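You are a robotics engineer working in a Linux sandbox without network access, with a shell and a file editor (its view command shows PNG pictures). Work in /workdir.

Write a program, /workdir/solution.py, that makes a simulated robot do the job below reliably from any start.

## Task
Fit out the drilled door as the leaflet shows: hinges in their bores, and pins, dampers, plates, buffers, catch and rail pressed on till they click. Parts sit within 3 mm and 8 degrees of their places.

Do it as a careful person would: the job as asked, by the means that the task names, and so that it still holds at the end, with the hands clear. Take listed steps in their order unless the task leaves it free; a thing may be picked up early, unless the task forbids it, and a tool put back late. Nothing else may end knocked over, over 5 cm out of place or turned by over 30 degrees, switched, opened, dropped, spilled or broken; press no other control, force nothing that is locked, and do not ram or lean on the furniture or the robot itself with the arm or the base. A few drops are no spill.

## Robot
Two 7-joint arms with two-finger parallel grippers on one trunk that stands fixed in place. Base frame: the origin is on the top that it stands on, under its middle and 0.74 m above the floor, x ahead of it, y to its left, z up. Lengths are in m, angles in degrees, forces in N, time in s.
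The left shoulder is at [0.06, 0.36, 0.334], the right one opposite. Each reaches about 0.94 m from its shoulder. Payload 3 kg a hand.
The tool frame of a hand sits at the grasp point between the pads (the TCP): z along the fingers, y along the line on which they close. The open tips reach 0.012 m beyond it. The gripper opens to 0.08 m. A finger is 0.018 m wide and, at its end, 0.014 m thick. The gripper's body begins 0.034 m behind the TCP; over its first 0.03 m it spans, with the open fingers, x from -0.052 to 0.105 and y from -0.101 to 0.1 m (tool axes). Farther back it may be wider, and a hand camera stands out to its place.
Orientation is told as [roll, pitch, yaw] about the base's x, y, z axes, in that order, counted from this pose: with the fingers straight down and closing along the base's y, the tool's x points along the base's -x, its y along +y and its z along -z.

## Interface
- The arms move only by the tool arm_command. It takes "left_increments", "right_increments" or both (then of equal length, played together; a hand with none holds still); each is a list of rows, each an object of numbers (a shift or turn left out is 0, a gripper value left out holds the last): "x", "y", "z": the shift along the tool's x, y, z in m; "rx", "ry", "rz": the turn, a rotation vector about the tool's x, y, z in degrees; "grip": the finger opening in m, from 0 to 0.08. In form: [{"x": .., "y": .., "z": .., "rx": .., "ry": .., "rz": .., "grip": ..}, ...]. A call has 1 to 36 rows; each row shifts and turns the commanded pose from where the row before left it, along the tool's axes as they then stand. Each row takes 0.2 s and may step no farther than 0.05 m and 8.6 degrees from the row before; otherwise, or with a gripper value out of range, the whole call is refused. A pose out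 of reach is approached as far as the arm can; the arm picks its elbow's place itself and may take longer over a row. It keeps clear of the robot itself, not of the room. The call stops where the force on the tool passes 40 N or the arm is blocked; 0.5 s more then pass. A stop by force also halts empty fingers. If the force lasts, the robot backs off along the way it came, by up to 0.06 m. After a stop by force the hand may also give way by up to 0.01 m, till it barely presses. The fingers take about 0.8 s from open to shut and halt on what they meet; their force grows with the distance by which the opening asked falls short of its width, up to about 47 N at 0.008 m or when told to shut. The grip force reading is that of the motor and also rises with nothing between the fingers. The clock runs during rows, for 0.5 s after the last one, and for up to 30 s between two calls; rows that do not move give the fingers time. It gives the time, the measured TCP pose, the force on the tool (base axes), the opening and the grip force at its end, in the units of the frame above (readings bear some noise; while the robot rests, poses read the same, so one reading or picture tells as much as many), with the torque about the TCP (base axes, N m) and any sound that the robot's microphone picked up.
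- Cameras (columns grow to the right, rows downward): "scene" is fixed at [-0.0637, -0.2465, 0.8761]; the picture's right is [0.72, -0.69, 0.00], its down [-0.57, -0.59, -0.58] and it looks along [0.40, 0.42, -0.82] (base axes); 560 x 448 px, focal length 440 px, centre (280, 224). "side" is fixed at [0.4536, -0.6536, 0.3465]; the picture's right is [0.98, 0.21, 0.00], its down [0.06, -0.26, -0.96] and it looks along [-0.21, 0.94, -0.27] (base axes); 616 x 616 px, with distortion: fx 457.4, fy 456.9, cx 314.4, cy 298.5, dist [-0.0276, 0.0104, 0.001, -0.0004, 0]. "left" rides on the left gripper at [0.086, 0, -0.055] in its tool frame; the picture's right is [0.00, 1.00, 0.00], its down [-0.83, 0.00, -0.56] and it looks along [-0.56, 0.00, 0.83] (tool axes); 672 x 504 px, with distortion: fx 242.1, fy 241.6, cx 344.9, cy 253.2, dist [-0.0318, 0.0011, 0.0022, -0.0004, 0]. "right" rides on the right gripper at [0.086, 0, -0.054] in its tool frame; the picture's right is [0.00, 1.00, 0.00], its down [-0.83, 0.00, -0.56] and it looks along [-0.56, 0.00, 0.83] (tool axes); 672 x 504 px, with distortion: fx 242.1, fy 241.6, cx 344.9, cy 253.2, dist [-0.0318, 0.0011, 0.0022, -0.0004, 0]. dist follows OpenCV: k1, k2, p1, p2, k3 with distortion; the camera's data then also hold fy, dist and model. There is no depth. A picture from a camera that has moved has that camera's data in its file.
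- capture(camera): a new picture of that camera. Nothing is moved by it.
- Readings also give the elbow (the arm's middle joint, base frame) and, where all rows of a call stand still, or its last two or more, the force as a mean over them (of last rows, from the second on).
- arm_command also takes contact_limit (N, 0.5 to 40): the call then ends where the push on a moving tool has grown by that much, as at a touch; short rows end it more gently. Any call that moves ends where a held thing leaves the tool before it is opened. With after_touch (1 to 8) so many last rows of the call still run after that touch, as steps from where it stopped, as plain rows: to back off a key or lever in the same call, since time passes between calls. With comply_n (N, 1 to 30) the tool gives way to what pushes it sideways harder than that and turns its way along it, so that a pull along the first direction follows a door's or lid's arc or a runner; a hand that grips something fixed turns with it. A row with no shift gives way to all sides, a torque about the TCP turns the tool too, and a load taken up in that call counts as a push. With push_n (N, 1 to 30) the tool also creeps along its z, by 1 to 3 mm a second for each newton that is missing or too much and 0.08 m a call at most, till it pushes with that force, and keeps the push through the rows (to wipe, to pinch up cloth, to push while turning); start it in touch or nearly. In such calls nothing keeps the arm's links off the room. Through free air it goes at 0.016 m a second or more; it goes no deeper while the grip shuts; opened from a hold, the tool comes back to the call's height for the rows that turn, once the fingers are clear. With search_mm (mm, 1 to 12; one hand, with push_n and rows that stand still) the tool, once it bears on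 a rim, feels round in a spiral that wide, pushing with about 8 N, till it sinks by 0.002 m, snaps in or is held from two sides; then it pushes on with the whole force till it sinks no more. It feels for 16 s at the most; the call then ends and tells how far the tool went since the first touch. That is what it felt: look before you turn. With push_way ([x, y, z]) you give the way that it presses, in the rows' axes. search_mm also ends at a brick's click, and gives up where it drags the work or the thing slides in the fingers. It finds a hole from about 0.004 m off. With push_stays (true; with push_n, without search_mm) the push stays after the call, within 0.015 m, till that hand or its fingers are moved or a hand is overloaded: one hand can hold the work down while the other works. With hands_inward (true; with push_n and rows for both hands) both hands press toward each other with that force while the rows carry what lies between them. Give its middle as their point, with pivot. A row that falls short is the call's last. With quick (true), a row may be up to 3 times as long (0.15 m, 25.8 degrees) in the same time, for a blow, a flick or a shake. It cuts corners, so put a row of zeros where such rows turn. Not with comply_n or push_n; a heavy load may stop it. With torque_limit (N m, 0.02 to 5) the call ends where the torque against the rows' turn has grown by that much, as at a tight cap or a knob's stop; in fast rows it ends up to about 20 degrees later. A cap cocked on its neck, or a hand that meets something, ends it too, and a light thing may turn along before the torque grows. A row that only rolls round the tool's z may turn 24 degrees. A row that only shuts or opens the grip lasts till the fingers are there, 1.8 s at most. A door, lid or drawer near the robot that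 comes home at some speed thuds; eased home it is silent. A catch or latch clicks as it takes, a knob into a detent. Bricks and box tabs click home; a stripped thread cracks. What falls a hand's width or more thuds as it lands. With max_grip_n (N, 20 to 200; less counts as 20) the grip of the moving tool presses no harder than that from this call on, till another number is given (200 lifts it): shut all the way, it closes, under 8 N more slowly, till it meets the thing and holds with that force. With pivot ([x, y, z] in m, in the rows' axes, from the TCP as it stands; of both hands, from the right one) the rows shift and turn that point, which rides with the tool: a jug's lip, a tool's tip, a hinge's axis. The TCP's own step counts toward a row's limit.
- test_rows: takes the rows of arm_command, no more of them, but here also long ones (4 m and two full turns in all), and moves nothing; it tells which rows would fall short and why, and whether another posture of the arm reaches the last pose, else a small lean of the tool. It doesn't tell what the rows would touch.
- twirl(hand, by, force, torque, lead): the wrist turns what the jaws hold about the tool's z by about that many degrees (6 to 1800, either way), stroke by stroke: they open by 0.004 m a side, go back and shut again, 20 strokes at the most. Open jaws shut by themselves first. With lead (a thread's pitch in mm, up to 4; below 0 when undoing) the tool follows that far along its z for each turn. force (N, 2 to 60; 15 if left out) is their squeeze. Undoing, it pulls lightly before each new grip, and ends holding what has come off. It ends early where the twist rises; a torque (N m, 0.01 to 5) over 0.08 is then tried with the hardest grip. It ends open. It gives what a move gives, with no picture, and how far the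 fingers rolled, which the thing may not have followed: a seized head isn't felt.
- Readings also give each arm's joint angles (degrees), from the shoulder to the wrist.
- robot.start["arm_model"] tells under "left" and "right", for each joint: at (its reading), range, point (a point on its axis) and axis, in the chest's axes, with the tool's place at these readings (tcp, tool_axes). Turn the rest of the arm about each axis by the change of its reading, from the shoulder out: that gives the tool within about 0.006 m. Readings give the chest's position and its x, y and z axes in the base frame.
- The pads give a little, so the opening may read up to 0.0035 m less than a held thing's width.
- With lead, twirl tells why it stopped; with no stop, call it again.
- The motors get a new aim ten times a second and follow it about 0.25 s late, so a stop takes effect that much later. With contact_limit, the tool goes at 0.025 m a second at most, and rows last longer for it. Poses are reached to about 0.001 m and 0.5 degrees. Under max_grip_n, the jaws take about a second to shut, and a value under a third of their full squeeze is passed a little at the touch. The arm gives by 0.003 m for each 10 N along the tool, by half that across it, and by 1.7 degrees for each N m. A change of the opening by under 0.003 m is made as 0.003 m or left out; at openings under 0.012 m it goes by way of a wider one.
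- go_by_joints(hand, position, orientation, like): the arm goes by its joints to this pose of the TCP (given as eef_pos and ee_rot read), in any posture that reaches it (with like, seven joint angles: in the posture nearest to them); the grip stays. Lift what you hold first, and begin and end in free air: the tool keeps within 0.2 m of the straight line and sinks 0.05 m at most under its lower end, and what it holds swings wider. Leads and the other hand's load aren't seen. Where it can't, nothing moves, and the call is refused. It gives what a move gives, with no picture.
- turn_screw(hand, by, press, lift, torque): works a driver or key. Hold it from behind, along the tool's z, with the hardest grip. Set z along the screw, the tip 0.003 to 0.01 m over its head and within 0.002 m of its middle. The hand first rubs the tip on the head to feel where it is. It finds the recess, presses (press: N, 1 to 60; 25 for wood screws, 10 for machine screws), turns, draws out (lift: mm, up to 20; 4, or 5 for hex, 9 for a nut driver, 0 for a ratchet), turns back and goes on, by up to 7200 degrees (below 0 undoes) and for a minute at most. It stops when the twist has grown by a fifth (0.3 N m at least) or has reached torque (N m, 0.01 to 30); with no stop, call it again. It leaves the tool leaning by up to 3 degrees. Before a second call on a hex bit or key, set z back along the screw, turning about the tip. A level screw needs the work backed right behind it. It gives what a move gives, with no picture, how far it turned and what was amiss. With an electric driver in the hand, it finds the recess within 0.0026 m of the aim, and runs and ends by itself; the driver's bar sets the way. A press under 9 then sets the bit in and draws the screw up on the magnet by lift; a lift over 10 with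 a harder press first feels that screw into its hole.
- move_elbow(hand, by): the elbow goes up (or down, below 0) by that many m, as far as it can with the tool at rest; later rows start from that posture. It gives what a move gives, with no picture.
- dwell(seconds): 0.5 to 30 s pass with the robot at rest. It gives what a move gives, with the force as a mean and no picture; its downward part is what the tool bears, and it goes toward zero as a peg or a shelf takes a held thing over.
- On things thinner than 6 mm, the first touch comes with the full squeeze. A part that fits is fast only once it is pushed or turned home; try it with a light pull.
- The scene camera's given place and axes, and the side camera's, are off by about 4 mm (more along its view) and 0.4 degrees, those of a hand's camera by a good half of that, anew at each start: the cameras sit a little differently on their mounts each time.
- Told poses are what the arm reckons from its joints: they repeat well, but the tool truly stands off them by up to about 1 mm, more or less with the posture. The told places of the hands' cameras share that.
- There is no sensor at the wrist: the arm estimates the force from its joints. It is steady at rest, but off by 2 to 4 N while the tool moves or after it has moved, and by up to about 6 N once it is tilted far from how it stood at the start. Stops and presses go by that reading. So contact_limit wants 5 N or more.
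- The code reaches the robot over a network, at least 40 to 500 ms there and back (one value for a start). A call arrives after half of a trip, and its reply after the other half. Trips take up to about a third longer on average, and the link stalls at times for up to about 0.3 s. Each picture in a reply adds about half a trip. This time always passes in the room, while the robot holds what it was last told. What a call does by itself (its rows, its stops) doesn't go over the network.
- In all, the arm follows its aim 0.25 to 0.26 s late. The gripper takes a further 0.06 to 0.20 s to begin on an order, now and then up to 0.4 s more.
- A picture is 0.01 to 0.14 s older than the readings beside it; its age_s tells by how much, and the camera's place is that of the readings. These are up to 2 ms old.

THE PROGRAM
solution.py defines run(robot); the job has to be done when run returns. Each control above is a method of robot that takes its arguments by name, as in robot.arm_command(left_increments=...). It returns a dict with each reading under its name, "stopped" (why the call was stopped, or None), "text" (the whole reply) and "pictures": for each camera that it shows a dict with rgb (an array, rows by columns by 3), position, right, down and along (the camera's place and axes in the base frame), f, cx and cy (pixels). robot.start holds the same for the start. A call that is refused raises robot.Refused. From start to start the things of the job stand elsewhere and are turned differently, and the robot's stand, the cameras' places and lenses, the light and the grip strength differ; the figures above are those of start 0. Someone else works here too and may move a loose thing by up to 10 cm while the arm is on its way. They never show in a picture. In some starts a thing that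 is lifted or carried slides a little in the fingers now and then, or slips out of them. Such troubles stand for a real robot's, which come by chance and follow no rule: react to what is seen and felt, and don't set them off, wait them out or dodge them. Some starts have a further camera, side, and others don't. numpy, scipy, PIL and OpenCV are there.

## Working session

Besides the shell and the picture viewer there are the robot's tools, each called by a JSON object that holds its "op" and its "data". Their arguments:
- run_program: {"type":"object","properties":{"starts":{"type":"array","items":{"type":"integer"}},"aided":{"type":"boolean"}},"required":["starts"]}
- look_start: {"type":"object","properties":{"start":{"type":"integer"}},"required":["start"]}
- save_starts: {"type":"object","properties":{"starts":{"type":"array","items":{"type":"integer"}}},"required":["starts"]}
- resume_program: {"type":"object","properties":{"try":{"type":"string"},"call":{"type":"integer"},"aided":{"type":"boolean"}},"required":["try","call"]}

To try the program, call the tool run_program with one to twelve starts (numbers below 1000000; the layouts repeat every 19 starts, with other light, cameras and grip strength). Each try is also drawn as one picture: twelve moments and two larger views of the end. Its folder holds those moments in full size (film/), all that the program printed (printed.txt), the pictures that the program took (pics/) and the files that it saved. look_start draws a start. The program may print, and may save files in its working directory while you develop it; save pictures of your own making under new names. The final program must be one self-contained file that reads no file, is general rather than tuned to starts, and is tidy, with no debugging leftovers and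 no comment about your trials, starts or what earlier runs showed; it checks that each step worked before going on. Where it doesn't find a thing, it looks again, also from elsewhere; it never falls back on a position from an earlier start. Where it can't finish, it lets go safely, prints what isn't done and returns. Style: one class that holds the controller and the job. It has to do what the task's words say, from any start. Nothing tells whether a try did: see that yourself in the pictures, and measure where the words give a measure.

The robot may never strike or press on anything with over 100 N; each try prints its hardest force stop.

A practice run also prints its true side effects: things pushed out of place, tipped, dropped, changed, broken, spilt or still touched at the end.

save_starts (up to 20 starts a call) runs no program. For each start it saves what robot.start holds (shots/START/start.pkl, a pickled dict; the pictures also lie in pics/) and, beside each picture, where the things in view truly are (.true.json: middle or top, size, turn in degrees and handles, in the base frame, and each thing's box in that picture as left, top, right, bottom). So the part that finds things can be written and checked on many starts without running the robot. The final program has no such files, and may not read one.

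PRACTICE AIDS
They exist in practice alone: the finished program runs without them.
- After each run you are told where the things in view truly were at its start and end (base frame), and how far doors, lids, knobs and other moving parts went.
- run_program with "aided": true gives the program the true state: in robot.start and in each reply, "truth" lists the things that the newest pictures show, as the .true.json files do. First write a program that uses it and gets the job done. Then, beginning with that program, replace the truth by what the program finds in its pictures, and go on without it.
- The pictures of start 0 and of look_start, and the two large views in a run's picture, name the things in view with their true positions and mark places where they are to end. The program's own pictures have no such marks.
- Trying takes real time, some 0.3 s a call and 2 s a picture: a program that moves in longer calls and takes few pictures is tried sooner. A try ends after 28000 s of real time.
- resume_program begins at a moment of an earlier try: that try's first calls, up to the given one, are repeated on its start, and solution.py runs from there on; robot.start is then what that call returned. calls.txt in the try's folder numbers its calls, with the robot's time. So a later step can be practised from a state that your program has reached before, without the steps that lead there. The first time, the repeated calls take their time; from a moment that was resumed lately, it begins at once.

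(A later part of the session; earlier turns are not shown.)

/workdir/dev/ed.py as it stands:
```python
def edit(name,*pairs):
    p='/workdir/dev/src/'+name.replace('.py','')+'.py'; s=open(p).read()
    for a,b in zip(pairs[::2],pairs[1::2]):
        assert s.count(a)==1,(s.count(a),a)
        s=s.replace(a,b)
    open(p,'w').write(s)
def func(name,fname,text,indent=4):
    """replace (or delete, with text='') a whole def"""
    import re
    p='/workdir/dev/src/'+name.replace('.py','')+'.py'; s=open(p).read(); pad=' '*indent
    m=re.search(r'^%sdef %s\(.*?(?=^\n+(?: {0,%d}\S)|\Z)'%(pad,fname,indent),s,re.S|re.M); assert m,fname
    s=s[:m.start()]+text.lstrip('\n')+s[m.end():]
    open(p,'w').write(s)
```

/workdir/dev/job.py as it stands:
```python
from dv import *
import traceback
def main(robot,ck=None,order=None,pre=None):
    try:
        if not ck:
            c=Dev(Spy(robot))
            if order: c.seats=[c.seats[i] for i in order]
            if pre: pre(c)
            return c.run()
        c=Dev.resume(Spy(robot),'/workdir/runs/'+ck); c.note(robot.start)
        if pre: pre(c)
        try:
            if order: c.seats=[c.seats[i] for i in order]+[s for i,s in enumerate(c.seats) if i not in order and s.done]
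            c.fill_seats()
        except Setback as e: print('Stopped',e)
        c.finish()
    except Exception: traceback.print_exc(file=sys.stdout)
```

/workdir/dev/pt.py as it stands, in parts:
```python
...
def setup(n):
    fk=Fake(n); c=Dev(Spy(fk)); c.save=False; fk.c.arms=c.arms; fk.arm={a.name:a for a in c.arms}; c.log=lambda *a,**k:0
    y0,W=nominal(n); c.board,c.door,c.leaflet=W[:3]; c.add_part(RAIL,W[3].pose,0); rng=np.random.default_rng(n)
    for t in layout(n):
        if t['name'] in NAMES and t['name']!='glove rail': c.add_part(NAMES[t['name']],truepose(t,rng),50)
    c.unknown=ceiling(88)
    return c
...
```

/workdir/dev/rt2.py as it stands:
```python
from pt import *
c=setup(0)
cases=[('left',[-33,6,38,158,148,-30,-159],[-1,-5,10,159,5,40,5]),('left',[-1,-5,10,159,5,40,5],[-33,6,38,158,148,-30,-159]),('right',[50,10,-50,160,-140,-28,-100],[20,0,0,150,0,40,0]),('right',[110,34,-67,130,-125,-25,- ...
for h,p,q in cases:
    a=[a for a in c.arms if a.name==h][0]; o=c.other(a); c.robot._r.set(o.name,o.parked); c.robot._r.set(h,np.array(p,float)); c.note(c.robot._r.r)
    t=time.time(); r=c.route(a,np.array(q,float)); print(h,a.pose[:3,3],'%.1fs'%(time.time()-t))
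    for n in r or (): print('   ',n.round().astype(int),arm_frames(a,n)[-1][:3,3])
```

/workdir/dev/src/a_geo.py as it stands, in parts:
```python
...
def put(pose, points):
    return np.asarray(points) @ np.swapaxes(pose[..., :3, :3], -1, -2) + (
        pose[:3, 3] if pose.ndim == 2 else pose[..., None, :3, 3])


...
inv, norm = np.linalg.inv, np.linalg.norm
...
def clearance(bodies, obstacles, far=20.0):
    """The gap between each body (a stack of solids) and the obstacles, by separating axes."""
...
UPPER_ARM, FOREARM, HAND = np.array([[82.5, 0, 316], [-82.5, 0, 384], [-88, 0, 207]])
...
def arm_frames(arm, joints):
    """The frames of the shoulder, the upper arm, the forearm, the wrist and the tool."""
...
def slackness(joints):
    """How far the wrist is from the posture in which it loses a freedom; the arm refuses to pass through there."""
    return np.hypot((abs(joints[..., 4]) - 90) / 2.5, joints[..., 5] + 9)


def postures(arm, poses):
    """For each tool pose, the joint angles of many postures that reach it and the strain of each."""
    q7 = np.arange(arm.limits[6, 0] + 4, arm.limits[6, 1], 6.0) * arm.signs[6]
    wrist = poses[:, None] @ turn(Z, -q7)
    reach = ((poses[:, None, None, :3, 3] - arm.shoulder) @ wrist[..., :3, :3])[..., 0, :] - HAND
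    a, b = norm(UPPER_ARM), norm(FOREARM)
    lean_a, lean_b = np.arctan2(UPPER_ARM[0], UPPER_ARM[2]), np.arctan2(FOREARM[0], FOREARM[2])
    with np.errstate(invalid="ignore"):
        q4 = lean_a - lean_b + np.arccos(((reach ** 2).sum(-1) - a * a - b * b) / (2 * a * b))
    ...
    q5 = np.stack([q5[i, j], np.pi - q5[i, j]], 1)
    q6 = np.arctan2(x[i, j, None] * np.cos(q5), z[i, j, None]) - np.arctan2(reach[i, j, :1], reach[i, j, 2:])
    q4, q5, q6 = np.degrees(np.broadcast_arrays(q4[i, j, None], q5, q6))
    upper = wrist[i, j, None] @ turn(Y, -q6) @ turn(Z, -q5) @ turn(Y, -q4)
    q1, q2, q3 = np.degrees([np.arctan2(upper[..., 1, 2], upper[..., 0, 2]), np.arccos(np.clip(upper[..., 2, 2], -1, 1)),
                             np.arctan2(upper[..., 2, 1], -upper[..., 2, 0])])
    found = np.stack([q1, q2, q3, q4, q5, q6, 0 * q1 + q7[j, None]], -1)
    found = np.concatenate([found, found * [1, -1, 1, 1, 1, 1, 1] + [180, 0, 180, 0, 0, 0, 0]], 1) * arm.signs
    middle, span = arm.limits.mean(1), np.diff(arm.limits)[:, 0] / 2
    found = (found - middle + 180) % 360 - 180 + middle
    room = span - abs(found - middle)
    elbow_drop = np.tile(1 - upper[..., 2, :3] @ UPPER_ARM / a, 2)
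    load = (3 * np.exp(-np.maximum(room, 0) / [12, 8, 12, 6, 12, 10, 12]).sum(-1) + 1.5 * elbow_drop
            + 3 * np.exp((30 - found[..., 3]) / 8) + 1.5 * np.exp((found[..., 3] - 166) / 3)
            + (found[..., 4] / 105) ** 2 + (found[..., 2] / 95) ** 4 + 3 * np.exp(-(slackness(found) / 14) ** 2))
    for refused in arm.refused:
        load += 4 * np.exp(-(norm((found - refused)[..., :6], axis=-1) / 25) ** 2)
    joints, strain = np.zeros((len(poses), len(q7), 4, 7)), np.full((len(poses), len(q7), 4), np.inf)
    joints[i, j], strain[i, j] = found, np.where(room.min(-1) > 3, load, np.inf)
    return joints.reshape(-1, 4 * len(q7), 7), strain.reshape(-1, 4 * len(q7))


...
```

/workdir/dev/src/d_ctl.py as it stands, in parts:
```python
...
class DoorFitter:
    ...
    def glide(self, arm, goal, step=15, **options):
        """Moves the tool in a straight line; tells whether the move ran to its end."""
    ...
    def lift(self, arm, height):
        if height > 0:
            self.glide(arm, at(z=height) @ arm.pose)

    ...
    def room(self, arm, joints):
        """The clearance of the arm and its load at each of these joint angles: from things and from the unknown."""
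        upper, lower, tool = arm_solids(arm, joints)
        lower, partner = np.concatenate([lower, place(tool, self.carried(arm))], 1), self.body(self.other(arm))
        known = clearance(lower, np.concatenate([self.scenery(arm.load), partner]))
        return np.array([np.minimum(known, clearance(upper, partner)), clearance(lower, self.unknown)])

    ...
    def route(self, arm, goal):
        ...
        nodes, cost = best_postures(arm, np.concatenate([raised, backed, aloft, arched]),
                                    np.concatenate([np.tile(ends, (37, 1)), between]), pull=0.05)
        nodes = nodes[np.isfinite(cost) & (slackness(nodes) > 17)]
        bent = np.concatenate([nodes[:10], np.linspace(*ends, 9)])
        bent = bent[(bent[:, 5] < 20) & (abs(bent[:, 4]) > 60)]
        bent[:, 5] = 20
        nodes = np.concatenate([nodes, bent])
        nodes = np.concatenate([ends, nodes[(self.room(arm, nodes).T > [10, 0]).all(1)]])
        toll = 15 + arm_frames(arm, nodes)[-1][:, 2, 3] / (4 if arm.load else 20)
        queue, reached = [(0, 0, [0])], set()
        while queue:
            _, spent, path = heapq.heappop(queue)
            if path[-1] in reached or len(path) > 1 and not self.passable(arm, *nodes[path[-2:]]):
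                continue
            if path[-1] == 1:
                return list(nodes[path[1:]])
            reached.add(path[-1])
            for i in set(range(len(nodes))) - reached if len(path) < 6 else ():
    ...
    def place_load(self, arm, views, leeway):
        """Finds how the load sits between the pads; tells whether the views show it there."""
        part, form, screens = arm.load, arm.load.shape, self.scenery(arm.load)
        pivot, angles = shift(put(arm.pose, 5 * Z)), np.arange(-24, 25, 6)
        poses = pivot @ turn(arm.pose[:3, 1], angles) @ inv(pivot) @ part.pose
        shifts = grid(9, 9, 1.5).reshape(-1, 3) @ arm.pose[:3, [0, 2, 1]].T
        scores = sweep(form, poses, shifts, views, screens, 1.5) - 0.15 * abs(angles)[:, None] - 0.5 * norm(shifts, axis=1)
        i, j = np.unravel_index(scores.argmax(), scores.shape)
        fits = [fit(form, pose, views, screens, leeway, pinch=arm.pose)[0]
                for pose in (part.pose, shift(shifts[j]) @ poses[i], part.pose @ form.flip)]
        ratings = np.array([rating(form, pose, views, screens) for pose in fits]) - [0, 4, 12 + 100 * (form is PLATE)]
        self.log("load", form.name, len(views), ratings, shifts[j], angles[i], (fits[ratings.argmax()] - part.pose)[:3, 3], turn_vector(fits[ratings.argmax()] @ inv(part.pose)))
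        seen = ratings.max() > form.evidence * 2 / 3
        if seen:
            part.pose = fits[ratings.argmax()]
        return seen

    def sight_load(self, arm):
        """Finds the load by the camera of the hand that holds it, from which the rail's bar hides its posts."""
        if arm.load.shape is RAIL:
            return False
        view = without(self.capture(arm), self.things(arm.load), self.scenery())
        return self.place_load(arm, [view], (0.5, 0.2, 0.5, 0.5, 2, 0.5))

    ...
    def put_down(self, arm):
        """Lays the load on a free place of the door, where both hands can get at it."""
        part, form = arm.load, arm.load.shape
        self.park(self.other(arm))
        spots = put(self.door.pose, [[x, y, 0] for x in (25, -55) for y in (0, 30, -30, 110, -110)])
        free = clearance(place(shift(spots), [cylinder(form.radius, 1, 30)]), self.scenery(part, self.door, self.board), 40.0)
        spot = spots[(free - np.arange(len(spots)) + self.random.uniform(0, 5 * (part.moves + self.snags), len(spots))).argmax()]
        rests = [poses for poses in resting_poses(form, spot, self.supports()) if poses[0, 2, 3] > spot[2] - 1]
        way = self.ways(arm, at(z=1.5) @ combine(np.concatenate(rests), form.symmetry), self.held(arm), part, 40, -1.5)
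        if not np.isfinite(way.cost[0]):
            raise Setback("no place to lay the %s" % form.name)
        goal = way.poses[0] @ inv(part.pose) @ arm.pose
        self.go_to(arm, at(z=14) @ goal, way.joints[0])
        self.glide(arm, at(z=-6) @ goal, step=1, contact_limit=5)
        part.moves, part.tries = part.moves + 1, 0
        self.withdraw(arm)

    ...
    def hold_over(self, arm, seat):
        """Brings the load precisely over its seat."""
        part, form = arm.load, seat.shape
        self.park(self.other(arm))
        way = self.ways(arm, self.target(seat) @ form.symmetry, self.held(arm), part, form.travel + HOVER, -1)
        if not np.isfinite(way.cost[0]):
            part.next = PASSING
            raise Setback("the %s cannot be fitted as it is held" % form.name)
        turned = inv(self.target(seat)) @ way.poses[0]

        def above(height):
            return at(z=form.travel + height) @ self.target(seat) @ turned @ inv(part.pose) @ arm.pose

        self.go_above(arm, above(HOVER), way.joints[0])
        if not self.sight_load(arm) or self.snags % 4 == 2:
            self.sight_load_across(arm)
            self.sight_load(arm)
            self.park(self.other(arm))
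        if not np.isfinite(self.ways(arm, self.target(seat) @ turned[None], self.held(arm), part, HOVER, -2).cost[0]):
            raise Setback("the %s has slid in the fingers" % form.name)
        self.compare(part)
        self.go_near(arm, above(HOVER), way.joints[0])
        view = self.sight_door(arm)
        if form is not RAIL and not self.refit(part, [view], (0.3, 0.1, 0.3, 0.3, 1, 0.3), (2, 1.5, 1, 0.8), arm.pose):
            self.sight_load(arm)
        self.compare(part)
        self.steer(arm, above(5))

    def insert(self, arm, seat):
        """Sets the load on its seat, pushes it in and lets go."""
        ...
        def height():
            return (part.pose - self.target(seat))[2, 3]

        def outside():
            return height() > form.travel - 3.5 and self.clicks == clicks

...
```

```bash
cd /workdir/dev; python3 - <<'E'
from ed import *
edit('a_geo',
'''def postures(arm, poses):''','''def strain_of(arm, joints):
    """How awkward postures are: near a limit, stretched, folded, twisted, or refused before."""
    room = np.diff(arm.limits)[:, 0] / 2 - abs(joints - arm.limits.mean(1))
    _, q2, q3, q4, q5, _, _ = np.moveaxis(joints, -1, 0)
    sin2, cos2, cos3 = np.sin(np.radians(q2)), np.cos(np.radians(q2)), np.cos(np.radians(q3))
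    elbow_drop = 1 - (cos2 * UPPER_ARM[2] - sin2 * cos3 * UPPER_ARM[0]) / norm(UPPER_ARM)
    strain = (3 * np.exp(-np.maximum(room, 0) / [12, 8, 12, 6, 12, 10, 12]).sum(-1) + 1.5 * elbow_drop
              + 3 * np.exp((30 - q4) / 8) + (1.5 + 4 * np.sin(np.radians(q5)) ** 2) * np.exp((q4 - 166) / 3)
              + (q5 / 105) ** 2 + (q3 / 95) ** 4 + 3 * np.exp(-(slackness(joints) / 14) ** 2))
    for refused in arm.refused:
        strain += 4 * np.exp(-(norm((joints - refused)[..., :6], axis=-1) / 25) ** 2)
    return np.where(room.min(-1) > 3, strain, np.inf)


def postures(arm, poses):''')
s=open('src/a_geo.py').read()
a=s.index("    middle, span = arm.limits.mean(1)"); b=s.index("    return joints.reshape(-1, 4 * len(q7), 7)")
s=s[:a]+'''    middle = arm.limits.mean(1)
    joints, strain = np.zeros((len(poses), len(q7), 4, 7)), np.full((len(poses), len(q7), 4), np.inf)
    joints[i, j] = (found - middle + 180) % 360 - 180 + middle
    strain[i, j] = strain_of(arm, joints[i, j])
'''+s[b:]
open('src/a_geo.py','w').write(s)
edit('d_ctl',
'clearance(upper, partner)), clearance','clearance(upper, [*partner, *TRUNK])), clearance',
'''        toll = 15 + arm_frames(arm, nodes)[-1][:, 2, 3] / (4 if arm.load else 20)
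''','''        toll = np.minimum(10 * strain_of(arm, nodes), 200) + arm_frames(arm, nodes)[-1][:, 2, 3] / (4 if arm.load else 20)
''',
'''        if not self.sight_load(arm) or self.snags % 4 == 2:
''','''        if (not self.sight_load(arm) or self.snags % 4 == 2) and self.snags % 4 != 3:
''',
'''            return height() > form.travel - 3.5 and''','''            return height() > (4 if form is RAIL else form.travel - 3.5) and''',
'(0.5, 0.2, 0.5, 0.5, 2, 0.5))','(0.5, 0.2, 0.5, 0.5, 1.5, 0.5))',
'''        seen = ratings.max() > form.evidence * 2 / 3
        if seen:
            part.pose = fits[ratings.argmax()]
''','''        best = fits[ratings.argmax()]
        stray = norm(put(best, form.edges[:, :3]) - put(fits[0], form.edges[:, :3]), axis=1).max()
        seen = ratings.max() > form.evidence * 2 / 3 and (len(views) > 1 or stray < 2.5)
        if seen:
            part.pose = best
''',
'''"""Finds how the load sits between the pads; tells whether the views show it there."""''',
'''"""Finds how the load sits between the pads; tells whether the views show it. One view can only confirm it."""''',
'''        self.glide(arm, at(z=-6) @ goal, step=1, contact_limit=5)
''','''        if not self.glide(arm, at(z=-6) @ goal, step=1, contact_limit=5):
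            self.lift(arm, 0.6)
''')
E
python3 rt2.py; python3 - <<'E'
import sys; sys.path.insert(0,'/workdir/dev')
from pt import *
c=setup(0); a=c.arms[0]; q=np.array([[10,30,40,120,20,50,0.],[10,-30,-70,120,20,50,0.]])
up=arm_frames(a,q)[1]; print(1-up[:,2,:3]@UPPER_ARM/norm(UPPER_ARM)); q2,q3=np.radians(q[:,1:3].T); print(1-(np.cos(q2)*316-np.sin(q2)*np.cos(q3)*82.5)/norm(UPPER_ARM))
E
grep -h "TOUCH" -A1 ../runs/018_start*/log.txt | grep -A1 "contact_limit': 5" | sed -e 's/.*-> //' | cut -c1-75 | head -30
```

```text
left [262.2 424.9 119.7] 0.0s
    [ -72    3   40  144  147  -17 -175] [340.9 619.2 160.5]
    [-18 -44  20 160  39  75 -19] [348.4 270.5 302.5]
    [ -1  -5  10 159   5  40   5] [388.2 305.8 124.4]
left [388.2 305.8 124.4] 0.4s
    [-23  -6  34 151  30  33 -19] [486.  271.1 181.9]
    [-71 -76  64 164  69  68 -73] [401.1 444.5 267.2]
    [-81  13  61 147 156 -29 -97] [313.  486.7 127.1]
    [ -33    6   38  158  148  -30 -159] [262.2 424.9 119.7]
right [ 250.2 -276.1  102.7] 0.1s
    [  86  -19  -67  164 -142  -16  -37] [ 237.5 -144.2  170.7]
    [ 80 -45 -74 168 -73  63 -19] [ 343.1 -299.   131.7]
    [ 20   0   0 150   0  40   0] [ 433.  -224.2  139.5]
right [345.9  -0.6 126.5] 0.1s
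    [ 119   31  -74  130 -136  -28  -49] [332.5  -5.9 163.8]
    [ 114   33  -71  129 -130   20  -55] [514.8  22.2 218.9]
    [ 86  12 -34 131 -69  27 -19] [438.3  82.4 211.6]
    [ 30  10   0 130   0  45  30] [ 507.  -102.   175.8]
left [322.6 377.9 124.7] 0.0s
    [-95 -78  74 166  72  83  11] [316.6 518.5 187.9]
    [-45 -30   0 141   0  69   0] [335.7 635.5 381.2]
[0.3 0.1]
[0.3 0.1]
[309.8  93.6  43.7] [  -8.    -4.8 -171.4] F [ 2.2 -0.4  0. ] gap 12.2 q [6
[309.8  93.6  43.6] [  -8.    -4.8 -171.4] F [ 2.2 -0.5 -0.1] gap 20.1 q [6
--
[312.3  86.8  44. ] [-4.9  9.8 82.4] F [ 0.7 -0.9  0.2] gap 10.8 q [70, 28,
[312.3  86.9  44. ] [-4.9  9.8 82.4] F [ 0.9 -1.2  0.3] gap 17.9 q [70, 28,
--
[313.9  96.1  42.2] [  0.4   4.4 -34.6] F [ 0.  -0.7 -0.7] gap 10.8 q [59, 
[314.   96.1  42.1] [  0.4   4.4 -34.6] F [-0.1 -0.8 -0.8] gap 18.8 q [59, 
--
[320.9  94.1  43.2] [8.1 3.7 5.6] F [ 2.   0.4 -1. ] gap 21.1 q [50, 14, -4
[321.   94.6  43.4] [8.  3.7 5.6] F [ 1.2  0.3 -1.3] gap 23.0 q [50, 14, -4
--
[316.4  98.2  42.5] [  0.2  -4.7 152.1] F [ 1.  -1.7 -0.3] gap 18.8 q [51, 
[316.4  98.2  42.5] [  0.2  -4.7 152.1] F [ 1.  -1.9 -0.8] gap 25.8 q [51, 
--
[315.7  93.1  43.3] [  0.  -12.4 162.4] F [-1.   0.   1.3] gap 21.4 q [21, 
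[315.6  93.1  43.3] [ -0.5 -12.5 162.5] F [-1.2  0.   0.9] gap 28.4 q [21, 
--
[310.2  95.7  41.6] [  0.  -15.3 159.8] F [-1.2  0.   1.9] gap 11.0 q [30, 
[310.2  95.7  41.6] [  0.  -15.3 159.8] F [-1.3  0.   1.8] gap 18.1 q [30, 
--
[316.   94.3  42.2] [ -1.1  -1.4 172. ] F [-0.7 -0.7  1.4] gap 10.9 q [26, 
[315.9  94.3  42.1] [ -1.1  -1.4 171.9] F [-0.8 -0.8  1.4] gap 17.9 q [26, 
--
[311.5  80.1  51. ] [  0.   30.  -99.9] F [ 0.3 -0.4  2.7] gap 21.5 q [62, 
[311.5  80.2  51. ] [  0.   30.  -99.9] F [ 0.6 -0.4  2.1] gap 28.6 q [62, 
--
[312.5  90.9  43.9] [-1.6  9.9 26.7] F [-0.1 -0.3  1.2] gap 14.8 q [56, 28,
[312.5  90.9  43.8] [-1.6  9.9 26.7] F [-0.1 -0.1  0.7] gap 22.8 q [56, 28,
--
```

```bash
cd /workdir; ls; ls dev | head -80; wc -l dev/src/*.py; cat dev/build.py; cat solution.py; ls runs | tail
```

```text
dev
pics
runs
shots
solution.py
start0
__pycache__
base.py
build.py
c2left.npy
cal0.py
closeup.py
col2.py
collect.py
crop.py
d2.py
devkit.py
dims.py
dm2.py
dv.py
e1.py
ed.py
ev.sh
ex.py
fake.py
gv.py
he.py
ht.py
ht2.py
ht3.py
ht4.py
ih.py
job.py
kin.py
lay.py
leafrect.py
lf.py
lg.sh
log.txt
mont.py
mv.py
pf.py
pk.py
pr.sh
pt.py
rf.py
rf2.py
rf3.py
rf4.py
rf5.py
rf6.py
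rf7.py
rt.py
rt2.py
s1.py
s2.py
sl.py
src
src_014
src_017
src_v1
st.py
t1.py
t10.py
t11.py
t12.py
t13.py
t14.py
t15.py
t16.py
t17.py
t2.py
t3.py
t4.py
t5.py
t6.py
t7.py
t8.py
t9.py
tb.py
vis0.py
vt.py
vt2.py
x1.py
  224 dev/src/a_geo.py
  187 dev/src/b_things.py
  301 dev/src/c_vis.py
  980 dev/src/d_ctl.py
 1692 total
"""concatenate the source into one self-contained file: build.py OUT"""
import re,sys
out=[]
for name in ('a_geo','b_things','c_vis','d_ctl'):
    s=open(f'/workdir/dev/src/{name}.py').read()
    s=re.sub(r'^from \w+ import \*\n+','',s,flags=re.M)
    s=re.sub(r'^ *self\.(log|compare|checkpoint)\(.*\)\n','',s,flags=re.M)
    out.append(s.strip('\n'))
s='\n\n\n'.join(out)+'\n'
compile(s,'solution.py','exec')
open(sys.argv[1],'w').write(s)
print(len(s.splitlines()),'lines; longest',max(map(len,s.splitlines())))
import sys; sys.path.insert(0,'/workdir/dev')
from job import main
def run(robot): main(robot)
015_start0
015_start17
016_start1
016_start4
017_start0
017_start16
018_start14
018_start15
018_start17
018_start2
```

```bash
cd /workdir/dev; cat src/a_geo.py src/b_things.py
```

```text
"""Fits out a drilled cabinet door with two arms, guided by the hand cameras.

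Lengths are in mm, angles in degrees, forces in N; poses are 4 x 4 matrices in the base frame.
A solid is a box or cylinder: its pose, with the half sizes and a "round" flag in the last row.
"""
import heapq
from itertools import product
from types import SimpleNamespace as Record

import cv2
import numpy as np
from scipy.spatial.transform import Rotation

X, Y, Z = np.eye(3)


class Setback(Exception):
    """A step did not go as planned and has to be tried afresh."""


# ---------------------------------------------------------------- geometry

def shift(vector):
    vector = np.asarray(vector, float)
    pose = np.tile(np.eye(4), vector.shape[:-1] + (1, 1))
    pose[..., :3, 3] = vector
    return pose


def turn(axis, angle=1.0):
    vector = np.multiply.outer(angle, axis)
    pose = shift(0 * vector)
    pose[..., :3, :3] = Rotation.from_rotvec(vector.reshape(-1, 3), degrees=True).as_matrix().reshape(
        vector.shape + (3,))
    return pose


def turn_vector(pose):
    return Rotation.from_matrix(pose[..., :3, :3]).as_rotvec(degrees=True)


def put(pose, points):
    return np.asarray(points) @ np.swapaxes(pose[..., :3, :3], -1, -2) + (
        pose[:3, 3] if pose.ndim == 2 else pose[..., None, :3, 3])


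def unit(vectors):
    vectors = np.asarray(vectors) + 1e-9
    return vectors / np.linalg.norm(vectors, axis=-1, keepdims=True)


def combine(*stacks):
    """All products of one pose from each stack."""
    poses = np.eye(4)[None]
    for stack in stacks:
        poses = (poses[:, None] @ np.reshape(stack, (-1, 4, 4))).reshape(-1, 4, 4)
    return poses


inv, norm = np.linalg.inv, np.linalg.norm
DOWN = turn(Y, 180)


def box(x0, x1, y0, y1, z0, z1, pose=np.eye(4), is_round=False):
    solid = pose @ shift([(x0 + x1) / 2, (y0 + y1) / 2, (z0 + z1) / 2])
    solid[3] = abs(x1 - x0) / 2, abs(y1 - y0) / 2, abs(z1 - z0) / 2, is_round
    return solid


def cylinder(radius, z0, z1, pose=np.eye(4)):
    return box(-radius, radius, -radius, radius, z0, z1, pose, True)


def place(pose, solids):
    frames = np.array(solids)
    frames[..., 3, :] = 0, 0, 0, 1
    placed = pose[..., None, :, :] @ frames
    placed[..., 3, :] = np.asarray(solids)[..., 3, :]
    return placed


def grown(solids, margin):
    solids = np.array(solids)
    solids[..., 3, :3] += margin
    return solids


def clearance(bodies, obstacles, far=20.0):
    """The gap between each body (a stack of solids) and the obstacles, by separating axes."""
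    a, b = bodies.reshape(-1, 4, 4), np.reshape(obstacles, (-1, 4, 4))
    gaps = np.full(len(a), far)
    if len(a):
        size_a, size_b = ((abs(s[:, :3, :3]) * s[:, 3:, :3]).sum(2) for s in (a, b))
        low, high = (a[:, :3, 3] - size_a).min(0) - far, (a[:, :3, 3] + size_a).max(0) + far
        near = ((b[:, :3, 3] + size_b > low) & (b[:, :3, 3] - size_b < high)).all(1)
        b, size_b = b[near], size_b[near]
        i, j = np.nonzero(np.logical_and.reduce(
            [abs(a[:, k, 3:] - b[:, k, 3]) - size_a[:, k:k + 1] - size_b[:, k] < far for k in range(3)]))
        for start in range(0, len(i), 20000):
            chunk = slice(start, start + 20000)
            np.minimum.at(gaps, i[chunk], separation(a[i[chunk]], b[j[chunk]]))
    return gaps.reshape(bodies.shape[:-2]).min(-1)


def separation(a, b):
    apart = (a[:, :3, 3] - b[:, :3, 3])[:, None]
    u, v = a[:, :3, :3].transpose(0, 2, 1), b[:, :3, :3].transpose(0, 2, 1)
    radial = [apart - w[:, 2:] * (apart * w[:, 2:]).sum(2, keepdims=True) for w in (u, v)]
    axes = unit(np.concatenate([u, v, np.cross(u[:, :, None], v[:, None]).reshape(-1, 9, 3), *radial], 1))
    gap = abs((axes * apart).sum(2))
    for s in (a, b):
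        x, y, z = np.moveaxis(abs(axes @ s[:, :3, :3]) * s[:, 3:, :3], 2, 0)
        gap -= z + np.where(s[:, 3, 3:] > 0, np.hypot(x, y), x + y)
    return gap.max(1)


def blocked(points, eye, solids):
    """Which points have one of the solids between them and the eye."""
    solids = np.reshape(solids, (-1, 4, 4))
    half = solids[:, 3:, :3] - 0.1
    start = (points - solids[:, None, :3, 3]) @ solids[:, :3, :3]
    ray = (eye - points) @ solids[:, :3, :3] + 1e-9
    first, last = (-half * np.sign(ray) - start) / ray, (half * np.sign(ray) - start) / ray
    r = solids[:, 3, 3] > 0
    a, b = (ray[r, :, :2] ** 2).sum(2), (start[r, :, :2] * ray[r, :, :2]).sum(2)
    root = np.sqrt(np.maximum(b * b - a * ((start[r, :, :2] ** 2).sum(2) - half[r, :, 0] ** 2), 0))
    first[r, :, :2], last[r, :, :2] = ((-b - root) / a)[..., None], ((-b + root) / a)[..., None]
    return (np.minimum(last.min(2), 1) > np.maximum(first.max(2), 0) + 1e-5).any(0)


# ---------------------------------------------------------------- the robot

UPPER_ARM, FOREARM, HAND = np.array([[82.5, 0, 316], [-82.5, 0, 384], [-88, 0, 207]])
ACROSS = turn(X, 90)
PALM = np.array([
    box(-21, 21, -104, 104, -60, -32), box(-34, 34, -106, 106, -140, -56), box(-55, -20, -23, 23, -83, -36),
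    box(-18, 18, -17, 17, -19, 13, shift([88, 0, -65]) @ turn(Y, -34)), box(30, 85, -10, 10, -100, -68),
    cylinder(52, -295, -100)])
SPREAD = 7
FINGERS = np.array([box(-width, width, 0, side * thickness, z0, z1) for side in (1, -1)
                    for width, thickness, z0, z1 in ((9, 14.5, -2, 12), (10, 21, -14, -2), (11, 27, -34, -14))])


def fingers(opening):
    solids = np.tile(FINGERS, np.shape(opening) + (1, 1, 1))
    solids[..., 1, 3] += np.multiply.outer(opening, np.sign(FINGERS[:, 1, 3])) / 2
    return solids


def hand_solids(opening):
    return np.concatenate([fingers(opening), PALM])


def arm_frames(arm, joints):
    """The frames of the shoulder, the upper arm, the forearm, the wrist and the tool."""
    q = np.moveaxis(joints * arm.signs, -1, 0)
    shoulder = shift(arm.shoulder) @ turn(Z, q[0])
    upper = shoulder @ turn(Y, q[1]) @ turn(Z, q[2])
    fore = upper @ shift(UPPER_ARM) @ turn(Y, q[3])
    wrist = fore @ shift(FOREARM) @ turn(Z, q[4]) @ turn(Y, q[5])
    return shoulder, upper, fore, wrist, wrist @ shift(HAND) @ turn(Z, q[6])


def arm_solids(arm, joints):
    """The solids of the upper arm, those of the forearm, and the tool's pose."""
    shoulder, upper, fore, wrist, tool = arm_frames(arm, joints)
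    upper = [place(shoulder, [cylinder(60, -125, 125, ACROSS)]),
             place(upper, [cylinder(65, 0, 290), cylinder(65, -115, 115, shift(UPPER_ARM) @ ACROSS)])]
    lower = [place(fore, [cylinder(65, 60, 384, shift([-82.5, 0, 0]))]), place(wrist, [cylinder(58, -130, 130, ACROSS)])]
    return np.concatenate(upper, -3), np.concatenate(lower, -3), tool


def slackness(joints):
    """How far the wrist is from the posture in which it loses a freedom; the arm refuses to pass through there."""
    return np.hypot((abs(joints[..., 4]) - 90) / 2.5, joints[..., 5] + 9)


def strain_of(arm, joints):
    """How awkward postures are: near a limit, stretched, folded, twisted, or refused before."""
    room = np.diff(arm.limits)[:, 0] / 2 - abs(joints - arm.limits.mean(1))
    _, q2, q3, q4, q5, _, _ = np.moveaxis(joints, -1, 0)
    sin2, cos2, cos3 = np.sin(np.radians(q2)), np.cos(np.radians(q2)), np.cos(np.radians(q3))
    elbow_drop = 1 - (cos2 * UPPER_ARM[2] - sin2 * cos3 * UPPER_ARM[0]) / norm(UPPER_ARM)
    strain = (3 * np.exp(-np.maximum(room, 0) / [12, 8, 12, 6, 12, 10, 12]).sum(-1) + 1.5 * elbow_drop
              + 3 * np.exp((30 - q4) / 8) + (1.5 + 4 * np.sin(np.radians(q5)) ** 2) * np.exp((q4 - 166) / 3)
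              + (q5 / 105) ** 2 + (q3 / 95) ** 4 + 3 * np.exp(-(slackness(joints) / 14) ** 2))
    for refused in arm.refused:
        strain += 4 * np.exp(-(norm((joints - refused)[..., :6], axis=-1) / 25) ** 2)
    return np.where(room.min(-1) > 3, strain, np.inf)


def postures(arm, poses):
    """For each tool pose, the joint angles of many postures that reach it and the strain of each."""
    q7 = np.arange(arm.limits[6, 0] + 4, arm.limits[6, 1], 6.0) * arm.signs[6]
    wrist = poses[:, None] @ turn(Z, -q7)
    reach = ((poses[:, None, None, :3, 3] - arm.shoulder) @ wrist[..., :3, :3])[..., 0, :] - HAND
    a, b = norm(UPPER_ARM), norm(FOREARM)
    lean_a, lean_b = np.arctan2(UPPER_ARM[0], UPPER_ARM[2]), np.arctan2(FOREARM[0], FOREARM[2])
    with np.errstate(invalid="ignore"):
        q4 = lean_a - lean_b + np.arccos(((reach ** 2).sum(-1) - a * a - b * b) / (2 * a * b))
        x, z = a * np.sin(lean_a - q4) + FOREARM[0], a * np.cos(lean_a - q4) + FOREARM[2]
        q5 = np.arcsin(-reach[..., 1] / x)
    i, j = np.nonzero(np.isfinite(q5))
    q5 = np.stack([q5[i, j], np.pi - q5[i, j]], 1)
    q6 = np.arctan2(x[i, j, None] * np.cos(q5), z[i, j, None]) - np.arctan2(reach[i, j, :1], reach[i, j, 2:])
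    q4, q5, q6 = np.degrees(np.broadcast_arrays(q4[i, j, None], q5, q6))
    upper = wrist[i, j, None] @ turn(Y, -q6) @ turn(Z, -q5) @ turn(Y, -q4)
    q1, q2, q3 = np.degrees([np.arctan2(upper[..., 1, 2], upper[..., 0, 2]), np.arccos(np.clip(upper[..., 2, 2], -1, 1)),
                             np.arctan2(upper[..., 2, 1], -upper[..., 2, 0])])
    found = np.stack([q1, q2, q3, q4, q5, q6, 0 * q1 + q7[j, None]], -1)
    found = np.concatenate([found, found * [1, -1, 1, 1, 1, 1, 1] + [180, 0, 180, 0, 0, 0, 0]], 1) * arm.signs
    middle = arm.limits.mean(1)
    joints, strain = np.zeros((len(poses), len(q7), 4, 7)), np.full((len(poses), len(q7), 4), np.inf)
    joints[i, j] = (found - middle + 180) % 360 - 180 + middle
    strain[i, j] = strain_of(arm, joints[i, j])
    return joints.reshape(-1, 4 * len(q7), 7), strain.reshape(-1, 4 * len(q7))


def best_postures(arm, poses, near, pull=0.003):
    """The easiest posture for each pose, drawn towards the joint angles near, and its cost."""
    joints, cost = postures(arm, poses)
    cost = cost + pull * norm(joints - np.reshape(near, (-1, 1, 7)), axis=2)
    best = np.arange(len(poses)), cost.argmin(1)
    return joints[best], cost[best]
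from a_geo import *


# ---------------------------------------------------------------- the things

def at(x=0.0, y=0.0, z=0.0):
    return shift([x, y, z])


def line(a, b, step):
    """Edge samples: rows of point, direction and length."""
    a, b = np.array([a, b], float)
    count = max(1, round(norm(b - a) / step))
    points = a + np.outer((np.arange(count) + 0.5) / count, b - a)
    return np.c_[points, np.tile(np.r_[unit(b - a), norm(b - a) / count], (count, 1))]


def ring(radius, pose, step=1.5):
    count = max(12, round(2 * np.pi * radius / step))
    spokes = pose @ turn(Z, np.arange(count) * 360 / count) @ shift(radius * X)
    return np.c_[spokes[:, :3, 3], spokes[:, :3, 1], np.full(count, 2 * np.pi * radius / count)]


def rectangle(x, y, pose, step=1.5):
    corners = put(pose, [[x, y, 0], [-x, y, 0], [-x, -y, 0], [x, -y, 0]])
    return np.vstack([line(corners[i - 1], corners[i], step) for i in range(4)])


def shape(name, solids, marks=(), step=1.5, unseen=(), spots=(), rests=(), shaft=0, pinches=(), presses=None,
          turns=1, travel=0):
    """A rigid thing's model.

    Marks are edges beside those of the solids; unseen solids have no edges. Spots are (point, the way
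    it faces, tint). Rests are the directions that can point down when it lies loose. It looks the same
    in so many turns about its z, and goes home by travel from where it first meets its seat.
    """
    edges = list(marks)
    for solid in solids:
        pose, (x, y, z, is_round) = np.r_[solid[:3], [[0, 0, 0, 1]]], solid[3]
        for end in (pose @ at(z=z), pose @ at(z=-z)):
            edges.append(ring(x, end, step) if is_round else rectangle(x, y, end, step))
        if not is_round:
            edges += [line(*put(pose, [[a, b, -z], [a, b, z]]), step) for a in (x, -x) for b in (y, -y)]
    edges = np.vstack(edges)
    middle = (edges[:, :3].min(0) + edges[:, :3].max(0)) / 2
    every_solid = np.array([*solids, *unseen])
    radius = norm(edges[:, :3] - middle, axis=1).max()
    return Record(name=name, solids=every_solid, turned=[s for s in solids if s[3, 3]], edges=edges, step=step,
                  middle=middle, radius=radius, evidence=0.9 * min(radius, 45), spots=spots, rests=rests,
                  shaft=shaft, travel=travel or shaft, symmetry=turn(Z, np.arange(turns) * 360 / turns),
                  flip=shift(middle) @ turn(X, 180) @ shift(-middle), presses=presses,
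                  grasps=np.concatenate([grasps(every_solid, *pinch) for pinch in pinches]) if pinches else None)


GRASP = np.dtype([("pose", float, (4, 4)), ("width", float), ("opening", float), ("use", int), ("cost", float)])
MOVING, PASSING, FITTING, DRAGGING = range(4)
ON_X, ON_Z = turn(Z, 90), turn(X, 90)


def listed(poses, width, opening, cost, use=MOVING):
    found = np.zeros(len(poses), GRASP)
    found["pose"], found["width"], found["opening"], found["use"], found["cost"] = poses, width, opening, use, cost
    return found


def grasps(solids, pinch, width, use, cost=0.0):
    """The ways to close the fingers on a point along the y of the pinch, and what they are good for."""
    on_pad = np.array([[x, 0, z] for x in (0, 5.5, -5.5) for z in (8.5, 3.5)])
    poses = combine(pinch, turn(Z, [0, 180]), turn(Y, np.arange(0, 360, 15)), shift(-on_pad))
    found = listed(poses, width, width + SPREAD, cost + np.tile(0.08 * abs(on_pad).sum(1), 48), use)
    way_in = place(at(z=-12), hand_solids(width + SPREAD))
    return found[clearance(place(poses, np.concatenate([hand_solids(width + 4), way_in])), solids, 2.0) > 1.4]


def pushes(spot, opening, leans=()):
    """The ways to set the fingertips on a spot that faces up: squarely, or leaning with their edge on it."""
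    poses, costs = [DOWN], [0]
    for lean, beyond, side in product(leans, (0, 2.5, 5), (1, -1)):
        poses.append(at(side * beyond) @ DOWN @ turn(Y, side * lean) @ at(side * 9))
        costs.append(0.3 + beyond * lean / 50 + 0.3 * (beyond == 0))
    return listed(combine(spot, turn(Z, [0, 180]), poses, at(z=-12)), opening, opening, costs * 2)


def rough_grasps(form, pose, traits):
    """Grasps of a part at this pose, each by its yaw, pitch, roll, the part's place on the pads and the play."""
    yaw, pitch, roll, across, depth, play = traits.T
    tools = turn(Z, yaw) @ DOWN @ turn(Y, pitch) @ turn(X, roll)
    tools = inv(pose) @ shift(put(pose, form.middle + 3 * Z * (form.shaft > 0))) @ tools
    solids = place(inv(tools), form.solids)
    x, y, z = np.moveaxis(abs(solids[..., 1, :3]) * solids[..., 3, :3], 2, 0)
    half = z + np.where(solids[..., 3, 3] > 0, np.hypot(x, y), x + y)
    low, high = (solids[..., 1, 3] - half).min(1), (solids[..., 1, 3] + half).max(1)
    cost = (0.03 * across ** 2 + 0.015 * depth ** 2 + 0.1 * (high - low - np.min(high - low)) + (roll / 12) ** 2
            + 0.15 * (SPREAD - play) ** 2 + 100 * (high - low > 70))
    return listed(tools @ shift(np.c_[-across, (low + high) / 2, -depth]), high - low, high - low + play, cost)


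def tight_grasps(form, pose, obstacles, random):
    """Breeds grasps from all sides that fit into a tight place; they are only good for moving the part."""
    low, high = np.array([[-180, -40, -20, -6.5, 3, 3], [180, 45, 20, 6.5, 10, SPREAD]])
    traits = random.uniform(low, high, (3000, 6))
    for scatter in 0.15, 0.1, 0.07, 0.05, 0.03, 0.02:
        found = rough_grasps(form, pose, traits)
        tools, hands = pose @ found["pose"], hands_of(found)
        gap = np.min([clearance(place(tools @ at(z=z), hands), obstacles, 3.0) for z in (0, -20)], 0)
        gap = np.minimum(gap, clearance(place(found["pose"], PALM[:3]), form.solids, 5.0) - 2)
        order = np.argsort(0.25 * found["cost"] + (traits[:, 1] / 70) ** 2 - gap - np.minimum(gap, 1))
        best = np.concatenate([order[(traits[order, 0] + 180) // 20 == sector][:5] for sector in range(18)])
        traits = traits[best] + random.normal(0, scatter, (14, len(best), 6)) * np.r_[60, (high - low)[1:]]
        traits = np.clip(traits.reshape(-1, 6), low, high)
    return found[gap > 0]


def hands_of(grasps, margin=0):
    """The solids of the open hand for each grasp, with a margin round the palm."""
    return np.concatenate([fingers(grasps["opening"]), np.tile(grown(PALM, margin), (len(grasps), 1, 1, 1))], 1)


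DARK, ORANGE, BLUE = range(3)


def peg(name, radii, heights, tint, *rests):
    """A shaft with a head on it, by the radii and the upper ends of the shaft, the head and its crown."""
    (thin, wide, crown), (shaft, rim, length) = radii, heights
    return shape(name, [cylinder(thin, 1.2, shaft), cylinder(wide, shaft, rim)],
                 [ring(thin - 1.4, at(), 1), ring(crown, at(z=length), 1)], step=1.0,
                 unseen=[cylinder(thin - 1.4, 0, 1.2), cylinder(crown, rim, length)], rests=(-Z, Z, X, *rests),
                 shaft=shaft, turns=24, spots=[([0, 0, z], 0 * Z, tint) for z in (4, shaft, shaft + 3)],
                 pinches=[(at(z=rim - 2.4), 2 * wide, FITTING), (at(z=shaft - 5), 2 * thin, PASSING),
                          (at(z=shaft - 6.3), 2 * thin, PASSING, 0.4)],
                 presses=pushes(at(z=length), 0, (1, 6, 12, 20, 27)))


TABLE = box(-300, 900, -1000, 1000, -100, 0)
TRUNK = [cylinder(48, 0, 95), box(-95, 62, -40, 40, 90, 122), cylinder(28, 0, 900, at(z=100) @ turn(Y, -14.5))]
BOARD = shape("board", [box(-135, 135, -254, -226, 0, 16), box(-85, 85, -329, -301, 0, 16),
                        box(-140, -112, -329, -301, 0, 16)],
              [ring(3.8 if x < 50 else 2.7, at(x, -240, 16)) for x in range(-115, 116, 46)]
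              + [ring(4.8, at(-126, -315, 16)), rectangle(153, 378, at(), 4), rectangle(155, 380, at(z=-9), 4)],
              step=4, unseen=[box(-155, 155, -380, 380, -9, 0)])
DOOR = shape("door", [box(-110, 110, -180, 180, -18, 0)],
             [ring(radius, at(x, y * side)) for x, y, radius in (
                 (87.5, 105, 17.3), (81.5, 129, 3.8), (81.5, 81, 3.8), (-25, 64, 3.7), (-90, 155, 2.5))
              for side in (1, -1)] + [ring(4.8, at(-88))], step=4)
SHEET = turn(Y, -60)
LEAFLET = shape("leaflet", [box(8, 305, -210, 210, -1, 0, SHEET)],
                [rectangle(43.5, y, SHEET @ at(x, side * y), 4) for x, y, side in (
                    (58.5, 100.5, 1), (58.5, 100.5, -1), (232.5, 100.5, 1), (232.5, 100.5, -1), (145.5, 50.2, 1),
                    (145.5, 50.2, -1))] + [rectangle(34, 56, SHEET @ at(53, -101), 2)],
                step=8, unseen=[box(0, 305, -210, 210, -150, -1, SHEET)])

HINGE = shape(
    "hinge", [cylinder(17, 0, 12), box(-15, 3, -33, 33, 12, 13.5), box(-3.8, 16.3, -10.2, 10.2, 13.5, 21.3),
              box(3.3, 14.7, -7.7, 7.7, 21.3, 69.3)],
    [ring(4, at(-6, y, 13.5)) for y in (24, -24)] + [ring(2.6, at(3.3, 0, z) @ turn(Y, 90)) for z in (33, 57)],
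    rests=(-Z, [1, 0, 0.035], [-1, 0, 0.3], [0.7, 0.7, 0.1], [0.7, -0.7, 0.1], [-0.5, 0.75, 0.4], [-0.5, -0.75, 0.4]),
    pinches=[(at(9, 0, 60), 16, FITTING), (at(9, 0, 60) @ ON_X, 12, FITTING, 0.5), (at(9, 0, 34), 16, PASSING),
             (at(9, 0, 34) @ ON_X, 12, PASSING), (at(0, 0, 6), 34, PASSING, 1)], travel=12)
DAMPER = shape(
    "damper", [box(-8.75, 8.75, -10.75, 10.75, 0, 22), box(-21.65, -8.75, -8.6, 8.6, 0.5, 21.2)],
    [rectangle(6, 8, at(z=z)) for z in (0, 22)] + [ring(4.65, at(-15.6, 0, 22.1))],
    spots=[([-15.6, 0, 22], Z, BLUE)] * 4 + [([0, 0, 22], Z, DARK), ([0, 0, 0], -Z, DARK)],
    rests=(-Z, Z, X, -X, Y, -Y), travel=48, presses=pushes(at(z=22), 18.5),
    pinches=[(at(0, 0, 16), 21.5, FITTING), (at(-6.5, 0, 17) @ ON_X, 30.5, FITTING, 1), (at(0, 0, 4.5), 21.5, PASSING),
             (at(-15, 0, 10.5), 17, PASSING), (at(-6.5, 0, 4.5) @ ON_X, 30.5, PASSING), (at(-5, 0, 11) @ ON_Z, 22, PASSING)])
PLATE = shape(
    "plate", [box(-8.85, 8.85, -10.85, 10.85, 0, 24), box(8.85, 11.5, -25.8, 25.8, 3.7, 20.3)],
    [rectangle(6, 8, at(z=z)) for z in (0, 24)] + [ring(3.75, at(8.7, y, 12) @ turn(Y, 90)) for y in (18.5, -18.5)],
    spots=[([0, 0, 24], Z, DARK), ([0, 0, 0], -Z, DARK)] * 2,
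    rests=(-Z, Z, X, -X, [-0.66, 0.75, 0], [-0.66, -0.75, 0]), travel=26, presses=pushes(at(z=24), 18.5),
    pinches=[(at(-2.5, 0, 18.5), 21.5, FITTING), (at(1.5, 0, 17) @ ON_X, 20.5, FITTING), (at(-2.5, 0, 4.5), 21.5, PASSING),
             (at(-2.5, 0, 12) @ ON_Z, 24, PASSING)] + [(at(10.25, y, 12) @ ON_X, 3, PASSING, 1) for y in (20, -20)])
PIN = peg("pin", (3.5, 5.9, 5.2), (12.3, 21.1, 21.7), DARK)
BUFFER = peg("buffer", (2.1, 6.9, 5.5), (9.1, 18.5, 19.6), ORANGE, [0.85, 0, 0.53])
CATCH = peg("catch", (4.2, 8.85, 5.55), (12, 19.9, 21.4), BLUE)
RAIL = shape(
    "rail", [cylinder(6, -82, 82, at(z=45) @ ACROSS)] + [
        cylinder(radius, z0, z1, at(y=y)) for y in (64, -64) for radius, z0, z1 in ((3.5, 0, 11), (5.2, 11, 40))],
    step=2.5, rests=(X,), shaft=11, turns=2, presses=pushes(at(z=51) @ ON_X, 0),
    pinches=[(at(z=45) @ ON_X, 12, FITTING), (at(0, 64, 26) @ ON_X, 10.4, PASSING), (at(0, 64, 26), 10.4, PASSING),
             (at(0, 35, 45) @ ON_Z, 12, PASSING)])
SMALL_PARTS = (HINGE, DAMPER, PLATE, PIN, BUFFER, CATCH)

CUPS = [at(87.5, y, -12) for y in (105, -105)]
SEATS = ([(HINGE, cup) for cup in CUPS] + [(PIN, cup @ at(-6, y, 1.5)) for cup in CUPS for y in (24, -24)]
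         + [(DAMPER, cup @ at(9, 0, 22)) for cup in CUPS] + [(PLATE, cup @ at(9, 0, 44)) for cup in CUPS]
         + [(BUFFER, at(-90, y, -9)) for y in (155, -155)] + [(CATCH, at(-88, 0, -12)), (RAIL, at(-25, 0, -11))])
```

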